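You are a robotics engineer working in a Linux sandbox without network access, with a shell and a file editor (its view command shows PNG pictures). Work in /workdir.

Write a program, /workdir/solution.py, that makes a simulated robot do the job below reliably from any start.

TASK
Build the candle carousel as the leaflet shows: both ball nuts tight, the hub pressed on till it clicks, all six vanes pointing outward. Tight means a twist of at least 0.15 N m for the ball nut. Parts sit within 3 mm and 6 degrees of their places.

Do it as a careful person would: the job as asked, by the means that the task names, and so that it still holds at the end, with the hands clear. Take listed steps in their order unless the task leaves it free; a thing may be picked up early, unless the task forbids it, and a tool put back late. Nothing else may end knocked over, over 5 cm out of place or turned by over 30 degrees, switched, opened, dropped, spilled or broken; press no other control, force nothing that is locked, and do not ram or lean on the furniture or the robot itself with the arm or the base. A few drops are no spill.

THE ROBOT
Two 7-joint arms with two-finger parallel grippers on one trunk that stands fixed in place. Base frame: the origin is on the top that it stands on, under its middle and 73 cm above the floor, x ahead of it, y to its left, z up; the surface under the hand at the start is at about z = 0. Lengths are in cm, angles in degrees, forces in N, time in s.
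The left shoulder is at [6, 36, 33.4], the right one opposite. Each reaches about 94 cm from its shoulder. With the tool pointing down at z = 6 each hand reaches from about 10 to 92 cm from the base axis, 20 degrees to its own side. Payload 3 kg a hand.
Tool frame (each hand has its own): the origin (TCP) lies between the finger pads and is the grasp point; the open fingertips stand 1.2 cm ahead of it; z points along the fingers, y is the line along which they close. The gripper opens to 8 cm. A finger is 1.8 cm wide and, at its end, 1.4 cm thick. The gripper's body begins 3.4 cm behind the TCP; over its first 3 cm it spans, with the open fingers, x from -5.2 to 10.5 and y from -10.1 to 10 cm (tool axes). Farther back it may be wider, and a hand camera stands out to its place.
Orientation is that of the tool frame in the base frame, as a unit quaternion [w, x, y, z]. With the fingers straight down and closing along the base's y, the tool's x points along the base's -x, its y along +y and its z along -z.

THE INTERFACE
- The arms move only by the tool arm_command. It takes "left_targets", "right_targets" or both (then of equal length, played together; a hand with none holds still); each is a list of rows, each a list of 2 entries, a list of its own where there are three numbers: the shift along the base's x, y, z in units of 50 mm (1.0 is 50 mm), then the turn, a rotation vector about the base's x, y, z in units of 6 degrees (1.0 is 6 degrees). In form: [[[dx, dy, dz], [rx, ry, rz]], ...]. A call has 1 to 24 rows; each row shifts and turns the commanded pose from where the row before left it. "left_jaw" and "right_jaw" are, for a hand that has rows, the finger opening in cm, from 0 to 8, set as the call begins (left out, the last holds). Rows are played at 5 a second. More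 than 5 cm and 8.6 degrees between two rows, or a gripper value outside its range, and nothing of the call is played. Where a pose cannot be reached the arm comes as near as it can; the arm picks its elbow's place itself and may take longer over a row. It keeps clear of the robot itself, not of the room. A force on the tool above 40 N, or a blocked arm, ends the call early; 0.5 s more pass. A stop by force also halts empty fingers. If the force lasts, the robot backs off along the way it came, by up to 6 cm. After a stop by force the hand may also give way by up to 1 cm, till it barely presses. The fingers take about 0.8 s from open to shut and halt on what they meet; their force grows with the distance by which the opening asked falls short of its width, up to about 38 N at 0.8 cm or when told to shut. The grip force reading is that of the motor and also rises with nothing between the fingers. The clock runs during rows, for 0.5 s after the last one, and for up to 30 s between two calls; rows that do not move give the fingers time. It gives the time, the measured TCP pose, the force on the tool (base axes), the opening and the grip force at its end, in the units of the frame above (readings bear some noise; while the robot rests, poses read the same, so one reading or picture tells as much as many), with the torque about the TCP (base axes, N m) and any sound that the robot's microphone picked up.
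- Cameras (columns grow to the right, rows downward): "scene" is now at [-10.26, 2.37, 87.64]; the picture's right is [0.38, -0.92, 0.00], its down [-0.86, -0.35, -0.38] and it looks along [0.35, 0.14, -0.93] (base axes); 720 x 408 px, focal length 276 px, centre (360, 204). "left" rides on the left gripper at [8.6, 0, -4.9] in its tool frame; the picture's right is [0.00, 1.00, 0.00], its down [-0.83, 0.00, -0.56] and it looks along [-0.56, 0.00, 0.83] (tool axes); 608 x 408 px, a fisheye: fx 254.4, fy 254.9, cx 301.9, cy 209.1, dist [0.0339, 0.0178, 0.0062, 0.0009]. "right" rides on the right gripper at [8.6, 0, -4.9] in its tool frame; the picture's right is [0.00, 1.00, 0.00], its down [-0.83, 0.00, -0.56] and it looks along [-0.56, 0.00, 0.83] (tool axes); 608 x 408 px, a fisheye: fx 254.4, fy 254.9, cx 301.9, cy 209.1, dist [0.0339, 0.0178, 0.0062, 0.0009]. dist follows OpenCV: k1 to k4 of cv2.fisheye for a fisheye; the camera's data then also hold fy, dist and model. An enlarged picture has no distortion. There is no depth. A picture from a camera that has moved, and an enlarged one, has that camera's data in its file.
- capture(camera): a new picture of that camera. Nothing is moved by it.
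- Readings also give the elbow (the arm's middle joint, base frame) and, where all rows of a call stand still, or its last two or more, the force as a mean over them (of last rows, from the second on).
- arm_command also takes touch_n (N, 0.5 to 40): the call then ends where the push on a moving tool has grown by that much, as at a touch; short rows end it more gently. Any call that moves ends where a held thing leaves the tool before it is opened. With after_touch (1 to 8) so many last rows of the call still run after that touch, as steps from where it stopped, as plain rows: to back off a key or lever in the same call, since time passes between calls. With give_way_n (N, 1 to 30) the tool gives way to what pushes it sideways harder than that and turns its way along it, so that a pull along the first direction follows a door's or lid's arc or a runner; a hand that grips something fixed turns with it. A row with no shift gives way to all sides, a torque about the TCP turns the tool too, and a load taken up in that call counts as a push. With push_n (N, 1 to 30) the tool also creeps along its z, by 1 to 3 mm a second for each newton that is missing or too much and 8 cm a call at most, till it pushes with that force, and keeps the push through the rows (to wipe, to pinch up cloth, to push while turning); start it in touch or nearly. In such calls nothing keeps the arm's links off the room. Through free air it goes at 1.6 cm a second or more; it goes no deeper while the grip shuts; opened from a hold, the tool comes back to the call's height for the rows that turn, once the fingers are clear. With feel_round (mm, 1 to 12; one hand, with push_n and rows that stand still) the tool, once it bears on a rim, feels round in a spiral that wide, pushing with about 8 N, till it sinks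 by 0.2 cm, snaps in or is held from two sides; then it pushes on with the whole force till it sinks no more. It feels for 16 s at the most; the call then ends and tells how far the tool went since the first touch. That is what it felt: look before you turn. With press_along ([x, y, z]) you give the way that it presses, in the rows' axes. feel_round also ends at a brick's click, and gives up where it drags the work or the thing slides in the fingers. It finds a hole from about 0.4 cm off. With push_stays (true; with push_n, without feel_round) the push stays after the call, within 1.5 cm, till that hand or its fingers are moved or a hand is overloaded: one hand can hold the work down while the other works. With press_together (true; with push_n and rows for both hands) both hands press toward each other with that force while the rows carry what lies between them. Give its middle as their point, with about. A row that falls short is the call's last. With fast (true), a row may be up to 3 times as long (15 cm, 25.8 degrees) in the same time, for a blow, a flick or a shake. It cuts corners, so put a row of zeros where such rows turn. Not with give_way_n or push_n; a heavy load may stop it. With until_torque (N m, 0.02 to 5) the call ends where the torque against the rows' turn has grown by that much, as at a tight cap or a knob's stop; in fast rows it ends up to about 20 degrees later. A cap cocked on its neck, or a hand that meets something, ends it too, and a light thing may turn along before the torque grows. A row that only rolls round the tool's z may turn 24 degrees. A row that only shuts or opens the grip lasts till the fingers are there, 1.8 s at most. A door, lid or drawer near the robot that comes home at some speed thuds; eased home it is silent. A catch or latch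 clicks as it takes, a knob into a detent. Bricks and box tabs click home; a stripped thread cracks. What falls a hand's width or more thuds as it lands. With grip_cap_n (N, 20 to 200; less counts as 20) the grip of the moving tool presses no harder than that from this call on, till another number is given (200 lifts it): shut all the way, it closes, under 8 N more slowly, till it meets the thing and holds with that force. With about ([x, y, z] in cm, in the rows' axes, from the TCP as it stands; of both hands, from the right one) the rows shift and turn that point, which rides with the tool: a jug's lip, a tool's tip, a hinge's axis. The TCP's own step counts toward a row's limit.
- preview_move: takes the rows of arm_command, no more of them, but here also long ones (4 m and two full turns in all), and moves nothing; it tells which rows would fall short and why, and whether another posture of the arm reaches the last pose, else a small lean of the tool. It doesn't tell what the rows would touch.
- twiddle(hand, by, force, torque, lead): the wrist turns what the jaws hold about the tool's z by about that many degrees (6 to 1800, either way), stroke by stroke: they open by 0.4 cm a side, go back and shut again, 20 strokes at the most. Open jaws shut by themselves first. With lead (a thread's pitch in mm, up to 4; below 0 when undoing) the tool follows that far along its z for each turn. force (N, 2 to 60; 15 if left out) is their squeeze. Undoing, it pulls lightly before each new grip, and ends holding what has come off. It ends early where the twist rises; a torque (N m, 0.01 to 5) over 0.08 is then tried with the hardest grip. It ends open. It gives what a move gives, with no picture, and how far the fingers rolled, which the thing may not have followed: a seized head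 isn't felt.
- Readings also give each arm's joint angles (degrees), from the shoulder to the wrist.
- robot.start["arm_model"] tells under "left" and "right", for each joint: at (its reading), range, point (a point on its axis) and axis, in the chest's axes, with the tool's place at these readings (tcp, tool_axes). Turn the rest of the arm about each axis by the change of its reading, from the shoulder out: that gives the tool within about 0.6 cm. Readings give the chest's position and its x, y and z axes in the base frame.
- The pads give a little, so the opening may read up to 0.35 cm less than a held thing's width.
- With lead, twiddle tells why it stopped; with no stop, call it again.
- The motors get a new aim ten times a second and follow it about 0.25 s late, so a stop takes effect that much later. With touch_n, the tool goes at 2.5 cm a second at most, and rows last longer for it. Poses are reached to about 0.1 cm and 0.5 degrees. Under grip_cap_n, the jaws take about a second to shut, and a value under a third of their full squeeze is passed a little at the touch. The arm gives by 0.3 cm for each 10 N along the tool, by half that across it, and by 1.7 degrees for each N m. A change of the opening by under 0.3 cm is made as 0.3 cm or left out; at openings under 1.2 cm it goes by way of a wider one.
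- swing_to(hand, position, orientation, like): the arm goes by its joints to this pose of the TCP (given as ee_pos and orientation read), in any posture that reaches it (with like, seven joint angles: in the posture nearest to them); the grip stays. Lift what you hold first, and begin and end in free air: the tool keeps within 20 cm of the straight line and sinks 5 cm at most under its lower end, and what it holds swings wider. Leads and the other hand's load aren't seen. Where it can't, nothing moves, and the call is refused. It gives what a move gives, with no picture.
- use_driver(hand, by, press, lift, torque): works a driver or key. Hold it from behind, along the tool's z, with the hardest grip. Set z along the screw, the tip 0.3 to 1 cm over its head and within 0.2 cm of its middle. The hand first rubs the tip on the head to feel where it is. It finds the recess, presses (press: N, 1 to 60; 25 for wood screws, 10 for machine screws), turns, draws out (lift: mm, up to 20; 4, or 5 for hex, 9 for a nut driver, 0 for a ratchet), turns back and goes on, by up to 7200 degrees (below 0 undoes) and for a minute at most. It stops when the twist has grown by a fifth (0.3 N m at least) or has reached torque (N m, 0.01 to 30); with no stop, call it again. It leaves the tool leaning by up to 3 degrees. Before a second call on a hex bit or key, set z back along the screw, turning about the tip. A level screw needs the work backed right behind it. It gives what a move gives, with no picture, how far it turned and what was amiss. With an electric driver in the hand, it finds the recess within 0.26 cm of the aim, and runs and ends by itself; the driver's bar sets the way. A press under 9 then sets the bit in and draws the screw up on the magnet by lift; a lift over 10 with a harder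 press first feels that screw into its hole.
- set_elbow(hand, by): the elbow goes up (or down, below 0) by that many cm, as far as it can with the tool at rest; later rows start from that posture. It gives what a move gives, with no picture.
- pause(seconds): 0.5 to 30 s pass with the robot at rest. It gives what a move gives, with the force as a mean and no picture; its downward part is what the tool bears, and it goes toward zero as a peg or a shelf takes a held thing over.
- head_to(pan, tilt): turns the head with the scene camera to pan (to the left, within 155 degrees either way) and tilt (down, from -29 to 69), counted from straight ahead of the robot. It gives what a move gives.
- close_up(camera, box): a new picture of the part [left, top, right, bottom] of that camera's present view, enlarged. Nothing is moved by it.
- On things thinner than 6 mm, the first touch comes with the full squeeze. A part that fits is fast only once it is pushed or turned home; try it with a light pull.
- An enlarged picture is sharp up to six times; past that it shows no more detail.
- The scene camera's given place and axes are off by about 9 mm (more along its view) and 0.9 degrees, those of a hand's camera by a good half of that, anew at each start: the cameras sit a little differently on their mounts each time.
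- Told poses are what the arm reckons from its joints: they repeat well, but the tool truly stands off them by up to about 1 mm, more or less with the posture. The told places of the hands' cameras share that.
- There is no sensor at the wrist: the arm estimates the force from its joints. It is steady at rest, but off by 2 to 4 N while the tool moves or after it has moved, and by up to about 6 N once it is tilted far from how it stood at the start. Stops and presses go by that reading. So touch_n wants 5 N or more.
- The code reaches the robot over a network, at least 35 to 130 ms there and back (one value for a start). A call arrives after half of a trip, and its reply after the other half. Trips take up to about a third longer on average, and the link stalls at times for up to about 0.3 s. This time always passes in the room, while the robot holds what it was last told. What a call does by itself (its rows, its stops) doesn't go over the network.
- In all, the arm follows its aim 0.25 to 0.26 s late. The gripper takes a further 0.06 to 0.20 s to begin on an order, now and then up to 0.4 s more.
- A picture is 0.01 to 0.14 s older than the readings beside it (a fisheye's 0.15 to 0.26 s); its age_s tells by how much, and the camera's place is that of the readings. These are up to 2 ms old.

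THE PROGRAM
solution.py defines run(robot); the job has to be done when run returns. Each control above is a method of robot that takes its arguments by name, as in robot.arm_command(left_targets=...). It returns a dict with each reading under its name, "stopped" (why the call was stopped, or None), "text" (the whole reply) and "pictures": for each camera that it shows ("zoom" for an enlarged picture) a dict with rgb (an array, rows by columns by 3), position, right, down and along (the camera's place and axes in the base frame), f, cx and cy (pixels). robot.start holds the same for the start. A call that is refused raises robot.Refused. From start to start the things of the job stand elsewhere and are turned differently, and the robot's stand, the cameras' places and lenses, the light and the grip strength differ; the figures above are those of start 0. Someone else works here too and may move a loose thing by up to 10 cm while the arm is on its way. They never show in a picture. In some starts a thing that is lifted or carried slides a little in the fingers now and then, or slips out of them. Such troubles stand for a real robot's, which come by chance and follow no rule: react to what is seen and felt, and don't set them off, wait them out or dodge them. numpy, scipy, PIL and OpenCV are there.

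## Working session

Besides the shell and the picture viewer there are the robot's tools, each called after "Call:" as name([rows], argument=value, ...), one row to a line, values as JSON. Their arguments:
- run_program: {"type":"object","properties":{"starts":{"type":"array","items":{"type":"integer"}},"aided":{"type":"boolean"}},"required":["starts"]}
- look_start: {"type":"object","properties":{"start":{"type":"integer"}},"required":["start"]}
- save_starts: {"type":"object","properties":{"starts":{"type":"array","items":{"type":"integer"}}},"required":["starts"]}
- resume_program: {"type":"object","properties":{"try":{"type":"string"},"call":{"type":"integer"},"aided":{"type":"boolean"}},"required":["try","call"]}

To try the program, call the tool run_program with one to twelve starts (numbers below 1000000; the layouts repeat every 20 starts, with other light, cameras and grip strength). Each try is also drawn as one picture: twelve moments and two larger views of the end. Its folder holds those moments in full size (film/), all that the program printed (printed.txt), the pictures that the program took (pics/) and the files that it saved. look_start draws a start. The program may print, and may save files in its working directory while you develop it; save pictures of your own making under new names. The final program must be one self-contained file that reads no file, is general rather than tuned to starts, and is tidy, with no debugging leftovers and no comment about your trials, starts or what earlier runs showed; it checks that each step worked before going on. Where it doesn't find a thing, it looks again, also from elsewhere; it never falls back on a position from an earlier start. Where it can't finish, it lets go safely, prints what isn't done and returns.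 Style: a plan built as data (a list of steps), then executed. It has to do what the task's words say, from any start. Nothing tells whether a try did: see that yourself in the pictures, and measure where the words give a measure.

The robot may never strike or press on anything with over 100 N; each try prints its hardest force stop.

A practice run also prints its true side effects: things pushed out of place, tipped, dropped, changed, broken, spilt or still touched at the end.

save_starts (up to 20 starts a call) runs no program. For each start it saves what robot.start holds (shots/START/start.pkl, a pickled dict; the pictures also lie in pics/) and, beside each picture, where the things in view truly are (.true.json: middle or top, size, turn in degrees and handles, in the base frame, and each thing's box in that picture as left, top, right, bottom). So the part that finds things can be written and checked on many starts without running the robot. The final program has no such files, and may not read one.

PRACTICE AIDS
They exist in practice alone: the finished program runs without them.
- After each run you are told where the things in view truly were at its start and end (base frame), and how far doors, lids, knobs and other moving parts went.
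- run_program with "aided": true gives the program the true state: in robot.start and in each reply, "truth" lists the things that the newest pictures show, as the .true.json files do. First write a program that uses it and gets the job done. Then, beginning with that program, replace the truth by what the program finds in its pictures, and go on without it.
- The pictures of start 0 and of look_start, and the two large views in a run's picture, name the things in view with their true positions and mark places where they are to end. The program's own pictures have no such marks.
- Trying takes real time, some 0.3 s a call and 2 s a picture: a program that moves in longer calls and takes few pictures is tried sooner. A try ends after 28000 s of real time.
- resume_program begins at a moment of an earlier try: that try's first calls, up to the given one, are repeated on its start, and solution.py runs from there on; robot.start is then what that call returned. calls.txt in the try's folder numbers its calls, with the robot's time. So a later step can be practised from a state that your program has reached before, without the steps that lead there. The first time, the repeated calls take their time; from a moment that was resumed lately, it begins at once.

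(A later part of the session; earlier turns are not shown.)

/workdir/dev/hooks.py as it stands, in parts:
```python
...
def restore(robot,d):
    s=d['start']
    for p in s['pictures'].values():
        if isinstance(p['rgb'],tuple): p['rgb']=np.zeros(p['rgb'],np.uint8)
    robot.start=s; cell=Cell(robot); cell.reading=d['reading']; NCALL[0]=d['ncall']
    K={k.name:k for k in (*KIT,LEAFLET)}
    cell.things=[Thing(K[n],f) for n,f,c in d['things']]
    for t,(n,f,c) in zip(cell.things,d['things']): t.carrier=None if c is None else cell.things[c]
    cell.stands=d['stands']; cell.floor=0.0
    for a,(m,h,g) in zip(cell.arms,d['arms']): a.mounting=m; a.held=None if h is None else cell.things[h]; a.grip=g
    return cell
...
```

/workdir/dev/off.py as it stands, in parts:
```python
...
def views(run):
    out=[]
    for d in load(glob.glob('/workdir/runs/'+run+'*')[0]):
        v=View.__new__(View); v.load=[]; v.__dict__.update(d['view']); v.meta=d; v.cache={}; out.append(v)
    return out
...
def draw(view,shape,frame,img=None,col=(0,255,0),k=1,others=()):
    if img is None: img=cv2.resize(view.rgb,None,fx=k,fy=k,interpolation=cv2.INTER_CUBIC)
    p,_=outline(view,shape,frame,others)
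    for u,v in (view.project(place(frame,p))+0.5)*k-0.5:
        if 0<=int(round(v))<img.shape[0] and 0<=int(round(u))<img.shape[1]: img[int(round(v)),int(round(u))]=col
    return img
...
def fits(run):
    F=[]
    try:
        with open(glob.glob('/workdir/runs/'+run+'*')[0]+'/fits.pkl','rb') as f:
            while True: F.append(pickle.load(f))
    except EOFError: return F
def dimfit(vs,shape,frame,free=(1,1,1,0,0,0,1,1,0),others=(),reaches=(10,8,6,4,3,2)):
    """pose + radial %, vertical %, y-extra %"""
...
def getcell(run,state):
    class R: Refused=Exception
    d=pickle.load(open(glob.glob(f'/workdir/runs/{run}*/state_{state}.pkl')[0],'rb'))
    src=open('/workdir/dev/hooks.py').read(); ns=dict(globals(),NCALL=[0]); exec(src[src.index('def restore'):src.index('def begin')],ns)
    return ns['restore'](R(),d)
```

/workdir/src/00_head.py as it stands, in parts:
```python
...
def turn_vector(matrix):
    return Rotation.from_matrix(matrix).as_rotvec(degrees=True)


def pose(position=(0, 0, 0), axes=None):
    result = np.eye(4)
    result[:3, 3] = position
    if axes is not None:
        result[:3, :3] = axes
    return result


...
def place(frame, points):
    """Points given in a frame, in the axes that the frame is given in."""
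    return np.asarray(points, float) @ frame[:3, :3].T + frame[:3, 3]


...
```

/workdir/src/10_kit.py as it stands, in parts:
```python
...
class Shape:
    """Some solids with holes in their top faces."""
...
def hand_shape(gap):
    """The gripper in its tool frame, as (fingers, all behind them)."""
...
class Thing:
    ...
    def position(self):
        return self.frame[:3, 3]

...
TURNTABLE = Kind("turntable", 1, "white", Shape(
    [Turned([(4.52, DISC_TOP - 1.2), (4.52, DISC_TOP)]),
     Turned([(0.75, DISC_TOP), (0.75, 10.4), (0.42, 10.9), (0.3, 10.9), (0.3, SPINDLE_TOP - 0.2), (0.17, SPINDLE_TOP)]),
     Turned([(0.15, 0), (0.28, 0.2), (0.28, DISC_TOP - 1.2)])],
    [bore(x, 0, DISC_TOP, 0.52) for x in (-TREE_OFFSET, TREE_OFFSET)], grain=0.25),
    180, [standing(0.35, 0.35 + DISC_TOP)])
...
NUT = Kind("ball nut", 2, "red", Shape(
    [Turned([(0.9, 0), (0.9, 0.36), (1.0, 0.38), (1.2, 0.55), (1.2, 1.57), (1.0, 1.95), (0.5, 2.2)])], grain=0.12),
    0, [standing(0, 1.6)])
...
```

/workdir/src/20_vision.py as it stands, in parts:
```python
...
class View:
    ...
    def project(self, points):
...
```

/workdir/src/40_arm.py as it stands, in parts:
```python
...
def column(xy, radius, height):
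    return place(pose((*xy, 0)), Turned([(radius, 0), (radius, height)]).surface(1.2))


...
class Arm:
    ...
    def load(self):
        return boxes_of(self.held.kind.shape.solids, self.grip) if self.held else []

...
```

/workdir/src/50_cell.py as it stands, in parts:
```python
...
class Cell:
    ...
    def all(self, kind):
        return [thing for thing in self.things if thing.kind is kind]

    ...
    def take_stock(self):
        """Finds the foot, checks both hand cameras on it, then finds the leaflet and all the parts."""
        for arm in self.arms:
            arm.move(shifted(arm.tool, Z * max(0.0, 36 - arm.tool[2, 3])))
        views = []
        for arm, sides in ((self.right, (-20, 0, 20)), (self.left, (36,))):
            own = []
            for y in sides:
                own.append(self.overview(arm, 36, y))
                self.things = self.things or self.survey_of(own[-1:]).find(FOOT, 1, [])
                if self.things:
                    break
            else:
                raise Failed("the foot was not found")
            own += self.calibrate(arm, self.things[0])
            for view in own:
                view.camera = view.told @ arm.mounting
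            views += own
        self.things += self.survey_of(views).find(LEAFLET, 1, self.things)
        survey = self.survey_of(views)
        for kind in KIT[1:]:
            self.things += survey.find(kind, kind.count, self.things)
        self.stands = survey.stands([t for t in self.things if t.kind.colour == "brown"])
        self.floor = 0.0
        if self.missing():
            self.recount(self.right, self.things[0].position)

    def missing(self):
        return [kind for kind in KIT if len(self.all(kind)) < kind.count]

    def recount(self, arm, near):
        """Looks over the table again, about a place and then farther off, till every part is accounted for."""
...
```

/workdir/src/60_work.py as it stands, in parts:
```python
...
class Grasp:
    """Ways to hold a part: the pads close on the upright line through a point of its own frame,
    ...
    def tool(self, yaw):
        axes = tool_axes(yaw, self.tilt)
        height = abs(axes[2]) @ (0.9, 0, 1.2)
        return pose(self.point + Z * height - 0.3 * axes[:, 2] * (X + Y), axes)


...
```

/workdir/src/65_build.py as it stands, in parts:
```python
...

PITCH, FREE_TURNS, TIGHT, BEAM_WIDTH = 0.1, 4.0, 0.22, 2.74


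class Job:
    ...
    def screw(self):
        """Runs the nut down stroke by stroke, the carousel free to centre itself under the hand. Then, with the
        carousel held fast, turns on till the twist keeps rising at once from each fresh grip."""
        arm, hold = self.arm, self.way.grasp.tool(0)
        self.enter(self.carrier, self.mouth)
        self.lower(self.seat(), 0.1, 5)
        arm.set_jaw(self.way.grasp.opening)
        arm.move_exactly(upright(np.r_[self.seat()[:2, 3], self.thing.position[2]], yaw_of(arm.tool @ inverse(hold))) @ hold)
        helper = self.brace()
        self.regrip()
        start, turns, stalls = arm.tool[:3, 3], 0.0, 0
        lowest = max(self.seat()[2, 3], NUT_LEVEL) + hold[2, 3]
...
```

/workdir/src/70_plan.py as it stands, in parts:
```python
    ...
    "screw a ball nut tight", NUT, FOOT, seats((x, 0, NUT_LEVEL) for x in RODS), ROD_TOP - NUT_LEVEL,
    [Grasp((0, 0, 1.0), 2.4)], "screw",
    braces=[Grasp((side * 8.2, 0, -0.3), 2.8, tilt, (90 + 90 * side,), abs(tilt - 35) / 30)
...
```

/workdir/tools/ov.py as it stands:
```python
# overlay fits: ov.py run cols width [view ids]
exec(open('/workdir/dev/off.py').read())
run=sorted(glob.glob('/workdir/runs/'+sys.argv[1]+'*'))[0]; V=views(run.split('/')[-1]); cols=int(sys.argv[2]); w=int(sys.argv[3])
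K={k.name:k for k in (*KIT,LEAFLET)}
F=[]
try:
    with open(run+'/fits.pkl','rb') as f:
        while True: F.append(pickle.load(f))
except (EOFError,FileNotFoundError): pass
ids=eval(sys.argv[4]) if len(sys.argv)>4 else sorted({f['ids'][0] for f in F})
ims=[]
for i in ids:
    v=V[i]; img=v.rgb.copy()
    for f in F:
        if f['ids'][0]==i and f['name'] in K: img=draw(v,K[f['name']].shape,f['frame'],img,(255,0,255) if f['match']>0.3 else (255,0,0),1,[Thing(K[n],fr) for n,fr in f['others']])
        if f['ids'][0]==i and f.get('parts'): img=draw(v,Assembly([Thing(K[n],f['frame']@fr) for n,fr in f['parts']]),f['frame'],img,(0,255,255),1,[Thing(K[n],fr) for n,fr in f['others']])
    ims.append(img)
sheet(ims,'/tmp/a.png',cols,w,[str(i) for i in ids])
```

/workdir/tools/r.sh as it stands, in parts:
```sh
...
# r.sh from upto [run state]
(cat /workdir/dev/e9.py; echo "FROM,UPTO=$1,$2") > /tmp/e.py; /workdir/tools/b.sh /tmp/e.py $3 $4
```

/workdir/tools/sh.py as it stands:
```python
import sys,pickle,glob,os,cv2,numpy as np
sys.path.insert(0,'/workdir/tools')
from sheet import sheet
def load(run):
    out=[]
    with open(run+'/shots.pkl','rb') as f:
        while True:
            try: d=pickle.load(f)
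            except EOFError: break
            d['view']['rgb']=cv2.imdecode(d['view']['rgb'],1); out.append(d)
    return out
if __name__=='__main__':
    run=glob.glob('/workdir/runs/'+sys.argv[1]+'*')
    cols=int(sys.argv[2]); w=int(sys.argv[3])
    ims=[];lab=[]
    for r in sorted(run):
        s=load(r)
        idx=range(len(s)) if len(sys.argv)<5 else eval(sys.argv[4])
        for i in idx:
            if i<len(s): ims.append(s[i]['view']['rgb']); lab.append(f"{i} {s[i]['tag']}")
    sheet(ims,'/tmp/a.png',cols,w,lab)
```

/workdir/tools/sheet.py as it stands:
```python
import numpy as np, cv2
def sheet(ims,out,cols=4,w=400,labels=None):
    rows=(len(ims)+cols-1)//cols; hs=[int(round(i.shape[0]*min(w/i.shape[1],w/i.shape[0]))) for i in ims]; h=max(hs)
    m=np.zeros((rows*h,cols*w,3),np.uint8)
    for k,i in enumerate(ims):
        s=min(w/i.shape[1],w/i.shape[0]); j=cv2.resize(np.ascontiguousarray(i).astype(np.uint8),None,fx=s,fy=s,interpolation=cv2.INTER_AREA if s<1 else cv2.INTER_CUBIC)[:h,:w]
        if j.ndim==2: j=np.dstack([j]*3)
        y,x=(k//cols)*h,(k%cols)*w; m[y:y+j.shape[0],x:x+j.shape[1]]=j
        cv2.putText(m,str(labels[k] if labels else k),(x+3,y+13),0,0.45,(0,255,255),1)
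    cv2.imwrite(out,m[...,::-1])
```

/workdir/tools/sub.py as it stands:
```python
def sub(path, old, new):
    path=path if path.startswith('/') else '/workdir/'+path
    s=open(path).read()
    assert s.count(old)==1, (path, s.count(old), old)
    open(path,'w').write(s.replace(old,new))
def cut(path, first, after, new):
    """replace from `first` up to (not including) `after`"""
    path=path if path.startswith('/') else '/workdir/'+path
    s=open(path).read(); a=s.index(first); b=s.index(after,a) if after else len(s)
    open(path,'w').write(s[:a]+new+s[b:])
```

View /tmp/a.png

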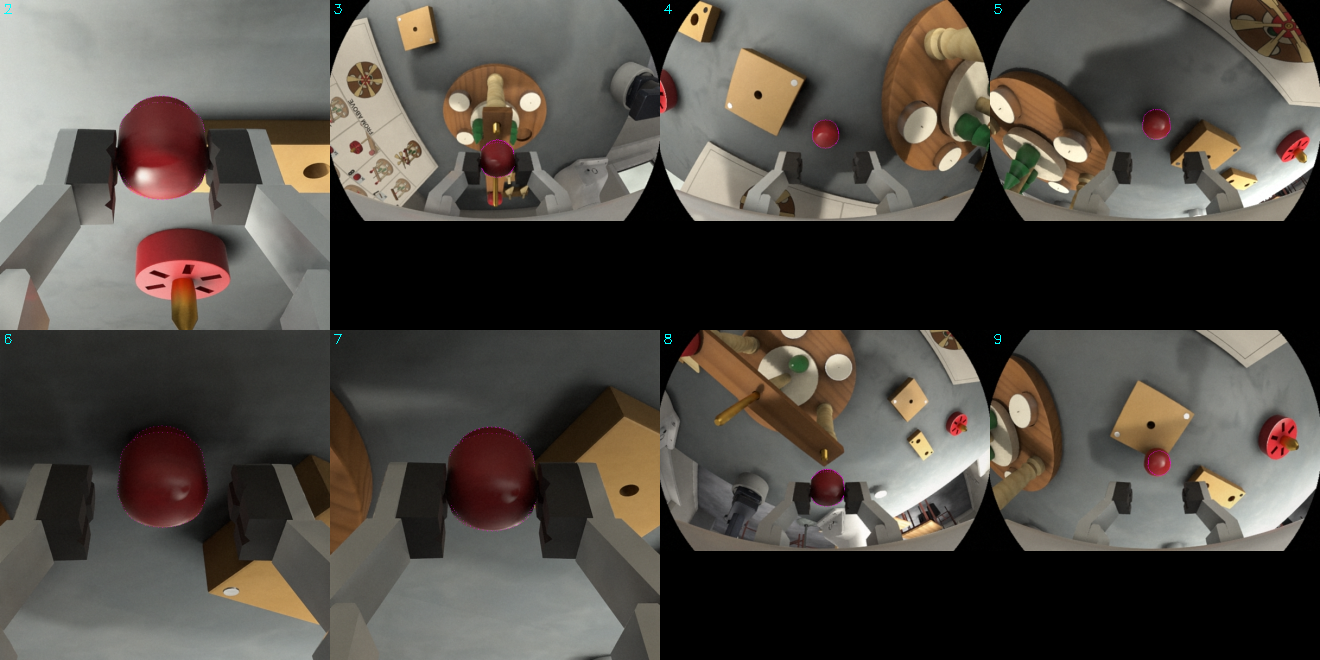

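```bash
cd /workdir; cat src/25_find.py; cat > /tmp/n.py <<'EOF'
exec(open('/workdir/dev/off.py').read())
ims=[];lab=[]
for run,i in (('032',5),('033',3),('034',3),('034',8),('029',None),('028',None),('024',None),('023',None)):
    try: V=views(run); F=fits(run)
    except Exception: continue
    c=[f for f in F if f['name']=='ball nut' and V[f['ids'][0]].dist is not None and V[f['ids'][0]].meta['gap']<2.6 and (i is None or f['ids'][0]==i)]
    if not c: continue
    f=c[0]; v=V[f['ids'][0]]
    p=v.project(place(f['frame'],Z*1.1)).astype(int)
    g=(np.clip(v.rgb/255.,0,1)**0.55*255).astype(np.uint8)
    ims.append(cv2.resize(g[p[1]-45:p[1]+45,p[0]-45:p[0]+45],(300,300),interpolation=cv2.INTER_CUBIC)); lab.append(f"{run} {f['ids'][0]}")
sheet(ims,'/tmp/a.png',4,300,lab)
EOF
python3 /tmp/n.py
```

```text
# ---------------------------------------------------------------------------- finding things

GRAIN = 0.25
TABLE = np.stack(np.meshgrid(np.arange(0, 80, GRAIN), np.arange(-58, 64, GRAIN), [0.0], indexing="ij"), -1)[:, :, 0]

# Each colour, relative to the table's grey: its hue, the hue's tolerance, its least and its most strength.
COLOURS = {"brown": (47, 9, 0.36, 2), "pale": (66, 14, 0.2, 0.4), "tan": (59, 7, 0.42, 2), "red": (0, 25, 0.22, 9),
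           "green": (130, 35, 0.25, 9), "paper": (50, 40, 0.05, 9)}


def rise(value, low, high):
    return np.clip((value - low) / (high - low), 0, 1)


def tints(view):
    """Log brightness, and the logs of red over green and green over blue."""
    logs = np.log(cv2.GaussianBlur(view.rgb.astype(np.float32), (0, 0), 0.7) + 8)
    return logs @ np.array([[1 / 3, 1 / 3, 1 / 3], [1, -1, 0], [0, 1, -1]], np.float32).T


def table_grey(view):
    spots = TABLE[50:200:4, 70:400:4].reshape(-1, 3)
    pixels = view.project(spots[view.shows(spots)])
    return np.median(view.sample(tints(view), pixels)[view.sample(view.rgb, pixels).max(1) < 235], 0)[1:]


def likeness(view, colour):
    """How much each pixel is of that colour, from 0 to 1. White counts by how it outshines its surroundings."""
    tint = tints(view)
    a, b = np.moveaxis(tint[..., 1:] - view.grey, -1, 0).astype(np.float32)
    strength = np.hypot(a, b)
    if colour == "white":
        surroundings = cv2.medianBlur((tint[..., 0] * 40).astype(np.uint8), 101) / np.float32(40)
        return rise(tint[..., 0] - surroundings, 0.05, 0.3) * rise(strength, 0.26, 0.16)
    hue, tolerance, least, most = COLOURS[colour]
    off_hue = abs(wrap(np.degrees(np.arctan2(b, a)) - hue))
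    return (rise(strength, 0.6 * least, 1.1 * least) * rise(strength, 1.2 * most, 0.95 * most)
            * rise(off_hue, 1.6 * tolerance, 0.8 * tolerance))


def usable(view, screens):
    """The pixels of a wide view that show the table's things: not the rim, a screen or a glaring patch."""
    mask = np.zeros(view.rgb.shape[:2], np.uint8)
    cv2.circle(mask, tuple(int(v) for v in view.centre), int(0.46 * view.size[0]), 1, -1)
    for middle, half in [*view.blinds, *screens]:
        ticks = [np.linspace(-size, size, 2 + int(size / 2)) for size in half + 0.2]
        grid = view.project(place(middle, np.stack(np.meshgrid(*ticks, indexing="ij"), -1))).astype(np.int32)
        for i, j, k in np.ndindex(*np.subtract(grid.shape[:3], 1)):
            corners = grid[i:i + 2, j:j + 2, k:k + 2].reshape(-1, 2)
            if abs(corners - view.centre).max() < view.size[0]:
                cv2.fillConvexPoly(mask, cv2.convexHull(corners), 0)
    mask[[0, -1]] = 0
    return mask * rise(cv2.medianBlur(view.rgb[..., 1].copy(), 101).astype(np.float32), 250, 190)


class Survey:
    """Wide views of the table, laid flat over each other."""

    def __init__(self, views, screens):
        self.views, self.maps = views, {}
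        self.masks = [usable(view, screens) for view in views]
        for view in views:
            view.grey = table_grey(view)

    def weight(self, view, mask, spots):
        toward = view.eye - spots
        return view.sample(mask, view.project(spots)) * (toward[..., 2] / norm(toward) ** 2 * 40) ** 2

    def best_views(self, point, count=3):
        weights = [self.weight(view, mask, point[None])[0] for view, mask in zip(self.views, self.masks)]
        return [self.views[k] for k in np.argsort(weights)[::-1][:count] if weights[k] > 0.2 * max(weights)]

    def flat(self, colour, height):
        """How much the table's grid, raised to that height, shows that colour."""
        if colour not in self.maps:
            self.maps[colour] = [likeness(view, colour) for view in self.views]
        spots, total, weight = TABLE + Z * height, 0, 0.01
        for view, mask, image in zip(self.views, self.masks, self.maps[colour]):
            share = self.weight(view, mask, spots)
            total, weight = total + share * view.sample(image, view.project(spots)), weight + share
        return (total / weight).astype(np.float32)

    def candidates(self, kind, stance, count):
        """Poses at which the table shows a patch like the part in that stance, the likeliest first."""
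        flat = np.mean([self.flat(kind.colour, height) for height in stance.faces], 0)
        scores = [cv2.filter2D(flat, -1, footprint(kind.shape, upright((0, 0, 0), yaw) @ stance.frame),
                               borderType=cv2.BORDER_CONSTANT) for yaw in stance.yaws]
        best, which = np.max(scores, 0), np.argmax(scores, 0)
        peaks = np.argwhere((best == cv2.dilate(best, np.ones((11, 11)))) & (best > 0.12))
        peaks = sorted(map(tuple, peaks), key=lambda peak: -best[peak])[:count]
        return [(best[peak], upright(TABLE[peak], stance.yaws[which[peak]]) @ stance.frame) for peak in peaks]

    def find(self, kind, count, known):
        """Up to so many things of a kind, apart from the known ones."""
        rated = []
        for stance in kind.stances:
            for score, frame in self.candidates(kind, stance, count + 5):
                views = self.best_views(place(frame, kind.shape.cloud.mean(0)))
                if views and not any(overlap(Thing(kind, frame), thing) for thing in known):
                    swing = 5 if len(stance.yaws) > 1 else kind.repeat / 2
                    sighting = fit(views, kind.shape, frame, resting(frame, 0.6, swing, stance.lift, stance.lean), known)
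                    rated.append((score * sighting.match, Thing(kind, sighting.frame)))
        found = []
        for merit, thing in sorted(rated, key=lambda item: -item[0]):
            if merit > 0.15 and len(found) < count and not any(overlap(thing, other) for other in found):
                found.append(thing)
        return found

    def stands(self, apart_from):
        """Points on the tops of the low wooden racks and holders."""
        patches = cv2.morphologyEx((self.flat("tan", STAND_HEIGHT) > 0.55).astype(np.uint8), cv2.MORPH_OPEN, np.ones((3, 3)))
        points = TABLE[::2, ::2][patches[::2, ::2] > 0] + Z * STAND_HEIGHT
        for thing in apart_from:
            points = points[cKDTree(thing.cloud()[:, :2]).query(points[:, :2])[0] > 0.6]
        return points


STAND_HEIGHT = 1.4


def footprint(shape, frame):
    """A filter for the table's grid: the mean within a shape seen from above, less that in a ring round it."""
    reach = int(norm(place(frame, shape.cloud)[:, :2]).max() / GRAIN) + 6
    inside = np.zeros((2 * reach + 1, 2 * reach + 1), np.uint8)
    for solid in shape.solids:
        cells = place(frame @ solid.frame, solid.surface(1.0))[:, 1::-1] / GRAIN + reach
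        cv2.fillConvexPoly(inside, cv2.convexHull(np.round(cells).astype(np.int32)), 1)
    depth, distance = (cv2.distanceTransform(mask, cv2.DIST_L2, 3) for mask in (inside, 1 - inside))
    within, ring = (depth > 1.2) & (depth < 10), (distance > 0.5) & (distance < 3.5)
    return (within / within.sum() - ring / ring.sum()).astype(np.float32)


def overlap(one, other):
    """Whether the middle of one thing lies in the other, as seen from above."""
    def covers(a, b):
        return norm(a.cloud()[:, :2] - b.cloud()[:, :2].mean(0)).min() < 0.8
    return covers(one, other) or covers(other, one)
```

View /tmp/a.png

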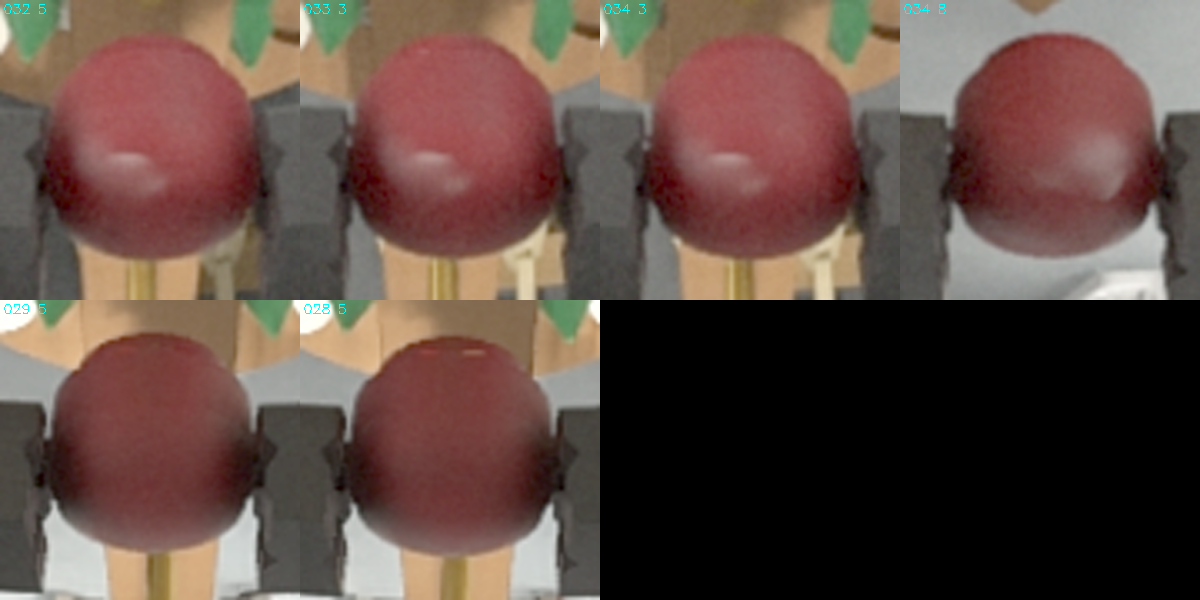

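```bash
cd /workdir; cat > /tmp/p.py <<'EOF'
import sys; sys.path.insert(0,'/workdir/tools')
from sub import sub, cut
W='src/60_work.py'; B='src/65_build.py'
sub('src/70_plan.py','[Grasp((0, 0, 1.0), 2.4)], "screw"','[Grasp((0, 0, 0.45), 2.4)], "screw"')
sub(B,'arm, hold = self.arm, self.way.grasp.tool(0)','arm, hold = self.arm, TURNING_GRASP.tool(0)')
sub(B,'''BEAM_WIDTH = 0.1, 4.0, 0.22, 2.74
''','''BEAM_WIDTH = 0.1, 4.0, 0.22, 2.74
TURNING_GRASP = Grasp((0, 0, 1.0), 2.4)
''')
sub('src/50_cell.py','''        self.floor = 0.0
        if self.missing():
            self.recount(self.right, self.things[0].position)
''','''        self.floor = 0.0
        if self.missing():
            self.recount(self.right, self.things[0].position)
        self.stands = np.vstack([self.stands] + [column(t.position[:2], 4.5, 2.0) for t in self.all(TURNTABLE)])
''')
sub('dev/hooks.py',"cell.stands=d['stands'];","cell.stands=np.vstack([d['stands']]+([column((42.5,-13),4.5,2)] if d['ncall']==486 else []));")
EOF
python3 /tmp/p.py; tools/r.sh 11 13 029 11
```

```text
/workdir/runs/029_start3/state_11.pkl call 486
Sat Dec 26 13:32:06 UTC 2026
```

Call:
resume_program(try="029_start3", call=486)

```text
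start 3: the program ran to its end; ended at 979 s after 144 calls; force stops 0; side effects: none; picture: runs/035_start3/film.png
truly, at the start (base frame, cm): carousel foot middle [31.6, 5.5, 7.4], turned -97.0 degrees; tall tealight middle [21.9, -10.1, 1.0], turned -84.0 degrees; tall tealight middle [15.1, -13.7, 1.0], turned -111.0 degrees; tall tealight middle [17.4, -22.4, 1.0], turned -119.0 degrees; tall tealight middle [22.1, -30.4, 1.0], turned -79.0 degrees; turntable with spindle middle [42.5, -13.0, 9.3], turned -90.0 degrees; turned tree middle [39.0, -22.7, 3.5], turned -90.0 degrees; turned pillar middle [33.6, -10.8, 5.3], turned -100.0 degrees; turned tree middle [39.0, -28.3, 3.5], turned -90.0 degrees; turned pillar middle [28.9, -15.9, 5.3], turned -77.0 degrees; cross beam middle [42.0, 30.3, 0.5], turned -82.0 degrees; wooden vane middle [24.5, 39.9, 1.9], turned -90.0 degrees; wooden vane middle [29.7, 39.9, 1.9], turned -90.0 degrees; wooden vane middle [34.9, 39.9, 1.9], turned -90.0 degrees; wooden vane middle [24.5, 25.9, 1.9], turned -90.0 degrees; wooden vane middle [29.7, 25.9, 1.9], turned -90.0 degrees
truly, at the end (base frame, cm): carousel foot middle [31.9, 5.7, 7.4], turned -96.0 degrees; tall tealight middle [38.4, 9.3, 2.2], turned -74.0 degrees; tall tealight middle [37.6, 0.6, 2.2], turned 33.0 degrees; tall tealight middle [25.2, 1.9, 2.2], turned -139.0 degrees; tall tealight middle [22.1, -30.4, 1.0], turned -79.0 degrees; turntable with spindle middle [31.8, 5.6, 9.5], turned -99.0 degrees; turned tree middle [29.0, 6.1, 5.7], turned 126.0 degrees; turned pillar middle [31.1, -2.1, 7.2], turned -105.0 degrees; turned tree middle [34.7, 5.2, 5.7], turned -39.0 degrees; turned pillar middle [32.6, 13.5, 7.2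], turned -95.0 degrees; cross beam middle [31.9, 5.7, 13.0], turned 85.0 degrees; wooden vane middle [24.5, 39.9, 1.9], turned -90.0 degrees; wooden vane middle [29.7, 39.9, 1.9], turned -90.0 degrees; wooden vane middle [34.9, 39.9, 1.9], turned -90.0 degrees; wooden vane middle [24.5, 25.9, 1.9], turned -90.0 degrees; wooden vane middle [29.7, 25.9, 1.9], turned -90.0 degrees
the ball nut is not where it was; looking again
FAILED no hand can take a ball nut to its place
```

```bash
cd /workdir; grep -v swing runs/035*/log.txt | cut -c1-170 | awk 'NR>8 && (NR<42 || /fit|found|WAY/ || NR>100)' | head -80; python3 tools/ov.py 035 4 330 '[2,3,4,7,8]'
```

```text
  #501 arm_c r 5  t 761.0 [ 33.07 -29.69   5.23] F [-1.7 -0.3 -0.8] g 2.51  
  fit ball nut [2] m 0.76 [ 33.03 -29.71   3.6 ] d [-0.01 -0.03  0.02] [-0.   0.1 -0. ] lean 0.1
  fit ball nut [2] m 0.6 [ 33.33 -29.7    3.58] d [ 0.29 -0.01  0.  ] [  0.  -18.3   0. ] lean 18.33
  fit ball nut [3] m 0.82 [30.87 -2.41 16.6 ] d [ 0.01  0.01 -0.01] [-0.  0.  0.] lean 0.31
  fit ball nut [3] m 0.79 [30.9  -2.23 16.62] d [0.04 0.19 0.02] [15.2 -1.5 -0. ] lean 14.99
  fit foot [3] m 0.79 [31.73  5.62 -0.02] d [0.13 0.22 0.07] [ 0.1 -0.  -0.5] lean 0.16
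  #510 arm_c r 1  t 772.0 [30.82 -2.16 17.82] F [-0.9  0.5  1.9] g 2.51  
  #511 arm_c r 5  t 773.7 [30.83 -2.16 16.76] F [-0.7  0.7  0.8] g 2.51  
  fit ball nut [4] m 0.74 [30.85 -2.21 15.14] d [-0.01 -0.02  0.02] [-0. -0.  0.] lean 0.15
  fit ball nut [4] m 0.52 [30.87 -1.9  15.11] d [ 0.01  0.29 -0.01] [17.9 -1.7 -0. ] lean 18.16
  fit foot [4, 3] m 0.78 [31.74  5.64 -0.01] d [0.01 0.02 0.02] [ 0.   0.1 -0.1] lean 0.18
  #513 arm_c r 3  t 775.5 [30.82 -2.06 16.56] F [-1.6 -0.4  1.1] g 2.51  
  #514 arm_c r 3  t 776.8 [30.83 -2.06 16.56] F [-1.5 -0.5  1.2] g 2.51  
  #515 arm_c r 3  t 778.0 [30.86 -2.17 16.55] F [-2.2  0.4  1.9] g 2.51  
  #516 arm_c r 9 {'touch_n': 7} t 779.8 [30.92 -2.07 16.38] F [-2.6 -0.2  2.1] g 2.51 in row 6 (right hand): the force on the tool changed by as much as was a 
  #517 arm_c r 3  t 781.0 [30.91 -2.11 18.34] F [-0.7  2.3 -1.4] g 2.51  
  fit ball nut [5] m 0.83 [30.94 -2.15 16.71] d [ 0.01  0.01 -0.01] [ 0. -0. -0.] lean 0.16
  fit ball nut [5] m 0.78 [30.97 -1.94 16.71] d [ 0.04  0.22 -0.01] [14.9 -1.6 -0. ] lean 15.08
  fit foot [5] m 0.79 [31.74  5.61 -0.02] d [-0.01 -0.03 -0.01] [ 0.  -0.   0.2] lean 0.21
  #519 arm_c r 1  t 782.4 [30.82 -2.18 17.8 ] F [-1.3  2.7  1.2] g 2.51  
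  #520 arm_c r 5  t 784.0 [30.82 -2.2  16.8 ] F [-0.6  0.3  0.6] g 2.51  
  fit ball nut [6] m 0.74 [30.85 -2.24 15.18] d [-0.02 -0.01  0.01] [-0.1  0.  -0. ] lean 0.6
  fit ball nut [6] m 0.54 [30.87 -1.96 15.15] d [ 0.01  0.26 -0.01] [17.  -1.7 -0. ] lean 17.63
  fit foot [6, 5] m 0.78 [31.73  5.62 -0.02] d [-0.01  0.01 -0.01] [-0.   0.  -0.1] lean 0.18
  #522 arm_c r 3  t 785.8 [30.9  -2.06 16.51] F [-1.9 -0.4  1.6] g 2.49  
  #523 arm_c r 3  t 787.0 [30.9  -2.06 16.5 ] F [-1.5 -0.1  2.4] g 2.49  
  #524 arm_c r 3  t 788.3 [30.79 -2.19 16.51] F [-2.1 -0.4  1.3] g 2.49  
  #525 arm_c r 8 {'touch_n': 7} t 789.7 [30.87 -2.16 16.35] F [-2.3  0.1  0.2] g 2.51 in row 4 (right hand): the force on the tool changed by as much as was a 
  #526 arm_c r 3 {'push_n': 8, 'feel_round': 3, 'press_along': [0, 0, -1]} t 807.5 [31.1  -2.07 15.49] F [-6.5  0.4  6.4] g 2.37  
  #527 arm_c r 5 {'touch_n': 5} t 808.6 [31.1  -2.08 15.49] F [-1.5  2.4  0.6] g 2.37 in row 2 (right hand): the force on the tool changed by as much as was a 
  #528 arm_c r 2 {'right_jaw': 3.8} t 810.2 [31.19 -2.16 15.48] F [-1.6  0.1  0.1] g 3.77  
  #529 arm_c r 3  t 811.4 [31.15 -2.09 16.08] F [-2.5 -1.  -0.4] g 3.77  
  #530 arm_c l 2 {'left_jaw': 4.4} t 812.7 [38.96 39.   54.03] F [-1.1  0.   0. ] g 4.35  
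  fit foot [7] m 0.85 [32.16  5.43 -0.06] d [ 0.17 -0.26 -0.04] [-0.1  0.   3.2] lean 0.11
  fit foot [8] m 0.88 [32.19  5.39 -0.11] d [ 0.03 -0.04 -0.04] [-0.1  0.   0.1] lean 0.05
  #593 arm_c r 2  t 931.6 [31.11 -2.1  15.68] F [-0.8  0.1 -0.2] g 3.16  
  #594 arm_c r 2 {'right_jaw': 0.0} t 933.0 [31.08 -2.04 15.67] F [-0.8  0.6 -0.4] g 2.38  
  #595 arm_c r 24 {'until_torque': 0.22} t 934.0 [31.07 -2.14 15.71] F [-2.2  1.3  0.2] g 2.37 in row 2 (right hand): the torque grew by the amount asked; the commande 
  #596 arm_c r 2 {'right_jaw': 3.2} t 935.2 [31.06 -2.14 15.71] F [-2.7  1.1  0.3] g 3.16  
  #597 arm_c r 2 {'right_jaw': 0.0} t 936.4 [31.07 -2.13 15.71] F [-2.5  1.5  0.2] g 2.37  
  #598 arm_c r 24 {'until_torque': 0.22} t 937.4 [31.08 -2.12 15.72] F [-1.6  1.2  1.6] g 2.37 in row 2 (right hand): the torque grew by the amount asked; the commande 
  #599 arm_c r 2 {'right_jaw': 3.2} t 938.6 [31.08 -2.12 15.71] F [-2.5  0.9  1.8] g 3.16  
  #600 arm_c r 2 {'right_jaw': 0.0} t 939.8 [31.08 -2.12 15.72] F [-2.5  0.8  2.1] g 2.37  
  #601 arm_c r 24 {'until_torque': 0.22} t 940.8 [31.09 -2.11 15.73] F [-0.2  2.3  0.2] g 2.37 in row 2 (right hand): the torque grew by the amount asked; the commande 
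  #602 arm_c r 2 {'right_jaw': 3.2} t 942.0 [31.09 -2.11 15.72] F [-1.2  1.9  0.2] g 3.16  
  #603 arm_c r 2 {'right_jaw': 0.0} t 943.2 [31.09 -2.11 15.72] F [-0.3  2.5  0.4] g 2.37  
  #604 arm_c r 12  t 946.2 [31.06 -2.08 15.74] F [-2.2  0.4  0.6] g 2.37  
  #605 arm_c r 2 {'right_jaw': 3.2} t 947.5 [31.06 -2.08 15.74] F [-2.1  0.3  0.3] g 3.16  
  #606 arm_c l 2 {'left_jaw': 4.4} t 948.9 [32.67 13.77 13.65] F [ 0.7  0.7 -0.1] g 4.42  
  #607 arm_c l 5  t 950.5 [32.64 13.79 18.15] F [-0.4 -0.8  0.3] g 4.42  
  #608 arm_c r 2 {'right_jaw': 3.2} t 951.5 [31.06 -2.08 15.74] F [-2.2  0.4  0.2] g 3.16  
  #609 arm_c r 5  t 953.1 [31.03 -2.1  19.21] F [-2.1  2.  -0.7] g 3.16  
  fit ball nut [9] m 0.21 [31.67 -2.1  13.45] d [-0.11  0.3   0.06] [-0.  0.  0.] lean 0.05
  #611 arm_c r 2 {'right_jaw': 3.8} t 954.5 [31.03 -2.1  19.2 ] F [-2.2  2.  -0.6] g 3.77  
  #613 arm_c r 2  t 955.7 [31.12 -2.06 22.05] F [ 0.1  3.3 -0.2] g 3.77  
  found []
  found []
  found [('ball nut', 10.3, -55.5, 0.0, 0, 0)]
Traceback (most recent call last):
  File "solution.py", line 1950, in run
    carry_out(cell,p,step); save_state(cell,k+1)
    ~~~~~~~~~^^^^^^^^^^^^^
  File "solution.py", line 1788, in carry_out
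    way = way or planner.choose(step)
                 ~~~~~~~~~~~~~~^^^^^^
  File "solution.py", line 1916, in choose
    t=time.process_time(); w=_choose(s,*a,**k)
                             ~~~~~~~^^^^^^^^^^
  File "solution.py", line 1537, in choose
    raise Failed(f"no hand can take a {step.kind.name} to its place")
<run_path>.Failed: no hand can take a ball nut to its place
```

View /tmp/a.png

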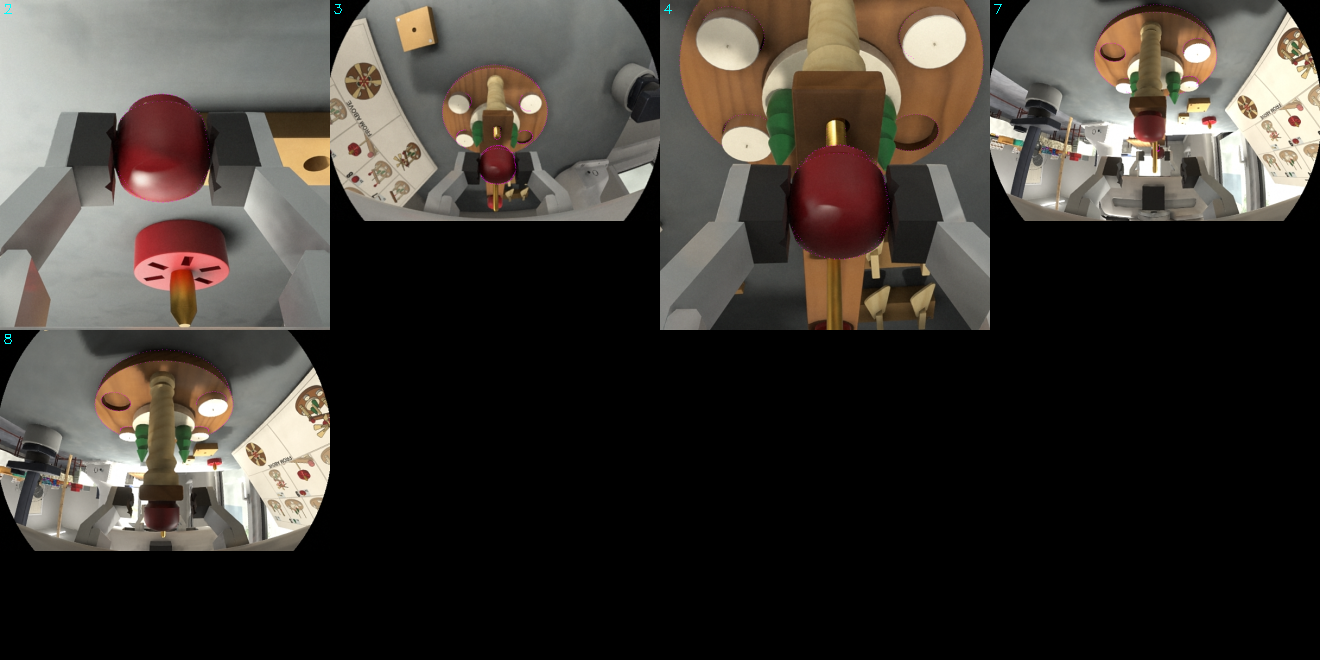

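```bash
cd /workdir; cat > /tmp/n.py <<'EOF'
exec(open('/workdir/dev/off.py').read())
V=views('034'); F=fits('034')
fr=pose((43.3,-5.85,0.0))
for ids in ([4,5],[4,6],[4,5,6]):
    print(ids,dimfit([V[i] for i in ids],NUT.shape,fr,reaches=(10,8,6,4,3,2)))
for i in (4,5,6): print(i,V[i].eye,V[i].meta['tool'][:3,3],dimfit([V[i]],NUT.shape,fr,free=(1,1,1,0,0,0,0,0,0)),dimfit([V[i]],NUT.shape,fr,free=(1,1,0,0,0,0,1,1,0)))
c=getcell('029',11)
for a in c.arms: print(a.side,a.mounting[:3,3],turn_vector(a.mounting[:3,:3]),a.mount[:3,3])
EOF
python3 /tmp/n.py; cat src/27_cal.py; grep -n "fit ball\|'right_jaw': 0.0\|'left_jaw': 0.0\|touch" runs/029*/log.txt | head -16 | cut -c1-170
```

```text
[4, 5] (array([43.29, -5.92, -0.19]), array([0., 0., 0.]), array([2.36, 5.82, 0.  ]), np.float64(0.2538248506970153))
[4, 6] (array([43.28, -5.89, -0.15]), array([0., 0., 0.]), array([3.38, 2.85, 0.  ]), np.float64(0.5704797455564043))
[4, 5, 6] (array([43.28, -5.9 , -0.15]), array([0., 0., 0.]), array([3.39, 2.82, 0.  ]), np.float64(0.4202973339626041))
4 [37.25 -9.55 12.27] [43.2  -5.86  5.95] (array([43.12, -6.05,  0.22]), array([0., 0., 0.]), array([0., 0., 0.]), np.float64(0.10916886013332192)) (array([43.23, -5.99,  0.  ]), array([0., 0., 0.]), array([1.75, 1.87, 0.  ]), np.float64(0.12236389651317953))
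5 [49.98 -1.82 10.84] [43.14 -6.05  5.9 ] (array([43.49, -5.79,  0.18]), array([0., 0., 0.]), array([0., 0., 0.]), np.float64(0.181424366305042)) (array([43.4 , -5.84,  0.  ]), array([0., 0., 0.]), array([0.66, 4.22, 0.  ]), np.float64(0.17640569348153678))
6 [50.33 -1.53  7.45] [43.5  -5.76  2.5 ] (array([43.5 , -5.75,  0.08]), array([0., 0., 0.]), array([0., 0., 0.]), np.float64(0.32445799958297)) (array([43.42, -5.8 ,  0.  ]), array([0., 0., 0.]), array([1.25, 0.93, 0.  ]), np.float64(0.25006463427427633))
left [0.32 0.08 0.2 ] [ 0.17 -0.39  0.06] [ 8.64 -0.12 -4.84]
right [-0.33  0.49  0.28] [ 0.22 -0.11 -0.03] [ 8.61  0.05 -4.89]


def mounting_error(views, foot):
    """How a hand camera sits off its told place, and the foot's pose, from views of the foot all round."""
    for search, lift, lean in ((2.0, 1.0, 0.6), (0.3, 0.3, 0.3)):
        seen = []
        for view in views:
            sighting = fit([view], FOOT.shape, foot, resting(foot, search, 2 * search, lift, lean))
            if sighting.match > 0.3:
                points = outline(view, FOOT.shape, sighting.frame)[0]
                seen.append((view, points, view.project(place(sighting.frame, points))))
        if len(seen) < 3:
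            raise Failed("the foot did not show clearly enough to check the camera")
        freedom = resting(foot, 2.0, 5.0, 0.15, 0.1)

        def misses(values):
            frame = freedom.apply(values[6:], foot)
            for view in views:
                view.camera = view.told @ pose(values[:3], turn(values[3:6]))
            return np.concatenate([(view.project(place(frame, points)) - pixels).ravel() for view, points, pixels in seen])

        values = np.zeros(12)
        for tolerance in (50, 10, 3):
            values = settle(misses, values, 1.0, np.r_[0.5, 0.5, 1, 0.6, 0.6, 0.6, freedom.spread], tolerance)
        misses(values)
        foot = freedom.apply(values[6:], foot)
    return pose(values[:3], turn(values[3:6])), foot
5:  fit ball nut [0] m 0.82 [ 28.94 -22.75   0.07] d [-0.1   0.13  0.13] [-0.  0.  0.] lean 0.02
7:  #380 arm_c l 9 {'touch_n': 8} t 568.2 [ 28.88 -22.71   2.46] F [0.5 0.5 0.6] g 3.91  
8:  fit ball nut [1, 0] m 0.7 [ 28.95 -22.73   0.  ] d [ 0.01  0.02 -0.07] [ 0. -0.  0.] lean 0.01
10:  #383 arm_c l 2 {'left_jaw': 0.0} t 571.1 [ 28.99 -22.71   2.23] F [ 0.  -0.1  0.7] g 2.48  
12:  fit ball nut [2] m 0.42 [ 28.96 -22.92   3.49] d [ 0.   -0.17 -0.04] [ 0.1  0.  -0. ] lean 0.14
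13:  fit ball nut [2] m 0.6 [ 28.96 -22.99   3.42] d [-0.   -0.24 -0.11] [ 1.6  0.  -0. ] lean 1.57
24:  #398 arm_c r 11 {'touch_n': 8} t 594.3 [30.8  -2.84 13.88] F [-1.8 -2.1  1.7] g 4.4  
28:  fit ball nut [5] m 0.74 [32.33 12.86 16.43] d [0.   0.01 0.  ] [ 0.  0. -0.] lean 1.61
29:  fit ball nut [5] m 0.73 [32.34 12.89 16.44] d [0.01 0.04 0.01] [ 1.1 -0.2 -0. ] lean 2.72
33:  fit ball nut [6] m 0.57 [32.33 13.1  15.11] d [ 0.   -0.01  0.  ] [ 0.   0.1 -0. ] lean 0.53
34:  fit ball nut [6] m 0.55 [32.33 13.1  15.12] d [ 0.   -0.    0.01] [ 0.1  0.2 -0. ] lean 0.67
39:  #409 arm_c l 9 {'touch_n': 7} t 606.8 [32.45 13.46 16.37] F [0.9 1.1 0.4] g 2.48  
40:  #410 arm_c l 7 {'touch_n': 5} t 607.9 [32.42 13.45 16.28] F [0.9 1.2 0.2] g 2.48 in row 3 (left hand): the force on the tool changed by as much as was as 
46:  #416 arm_c l 2 {'left_jaw': 0.0} t 617.6 [32.42 13.47 16.35] F [-0.5  0.5 -1.2] g 2.41  
52:  #422 arm_c l 2 {'left_jaw': 0.0} t 628.3 [32.43 13.39 16.28] F [ 0.9 -1.7  0.1] g 2.39  
58:  #428 arm_c l 2 {'left_jaw': 0.0} t 639.0 [32.44 13.46 16.17] F [1.  0.1 0.4] g 2.38  
```

```bash
cd /workdir; cat > /tmp/n.py <<'EOF'
exec(open('/workdir/dev/off.py').read())
V=views('032'); v=V[1]; g=(np.clip(v.rgb/255.,0,1)**0.6*255).astype(np.uint8); v.rgb=g
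sh=Shape(hand_shape(v.meta['gap'])[0],grain=0.05)
a=draw(v,sh,v.meta['tool'],None,(255,0,0),2)[400:1000,0:600]
s=pickle.load(open('/workdir/shots/3/start.pkl','rb')); p=s['pictures']['right']
b=cv2.resize((np.clip(p['rgb'][220:408,140:300]/255.,0,1)**0.6*255).astype(np.uint8),None,fx=600/188,fy=600/188,interpolation=cv2.INTER_CUBIC)
cv2.imwrite('/tmp/a.png',np.hstack([a,b[:600]])[...,::-1])
EOF
python3 /tmp/n.py; ls shots | tr '\n' ' '; ls runs | tr '\n' ' '
```

```text
0 1 10 11 12 13 14 15 16 17 18 19 2 3 4 5 6 7 8 9 002_start1 003_start1 004_start1 005_start1 006_start1 007_start1 008_start0 009_start0 010_start0 010_start1 010_start2 011_start1 011_start3 011_start4 011_start5 012_start3 013_start3 014_start3 015_start3 015_start4 016_start3 017_start3 018_start3 019_start4 020_start3 021_start3 022_start3 023_start3 024_start3 025_start3 026_start3 027_start3 028_start3 029_start3 030_start3 031_start3 032_start3 033_start3 034_start3 035_start3 
```

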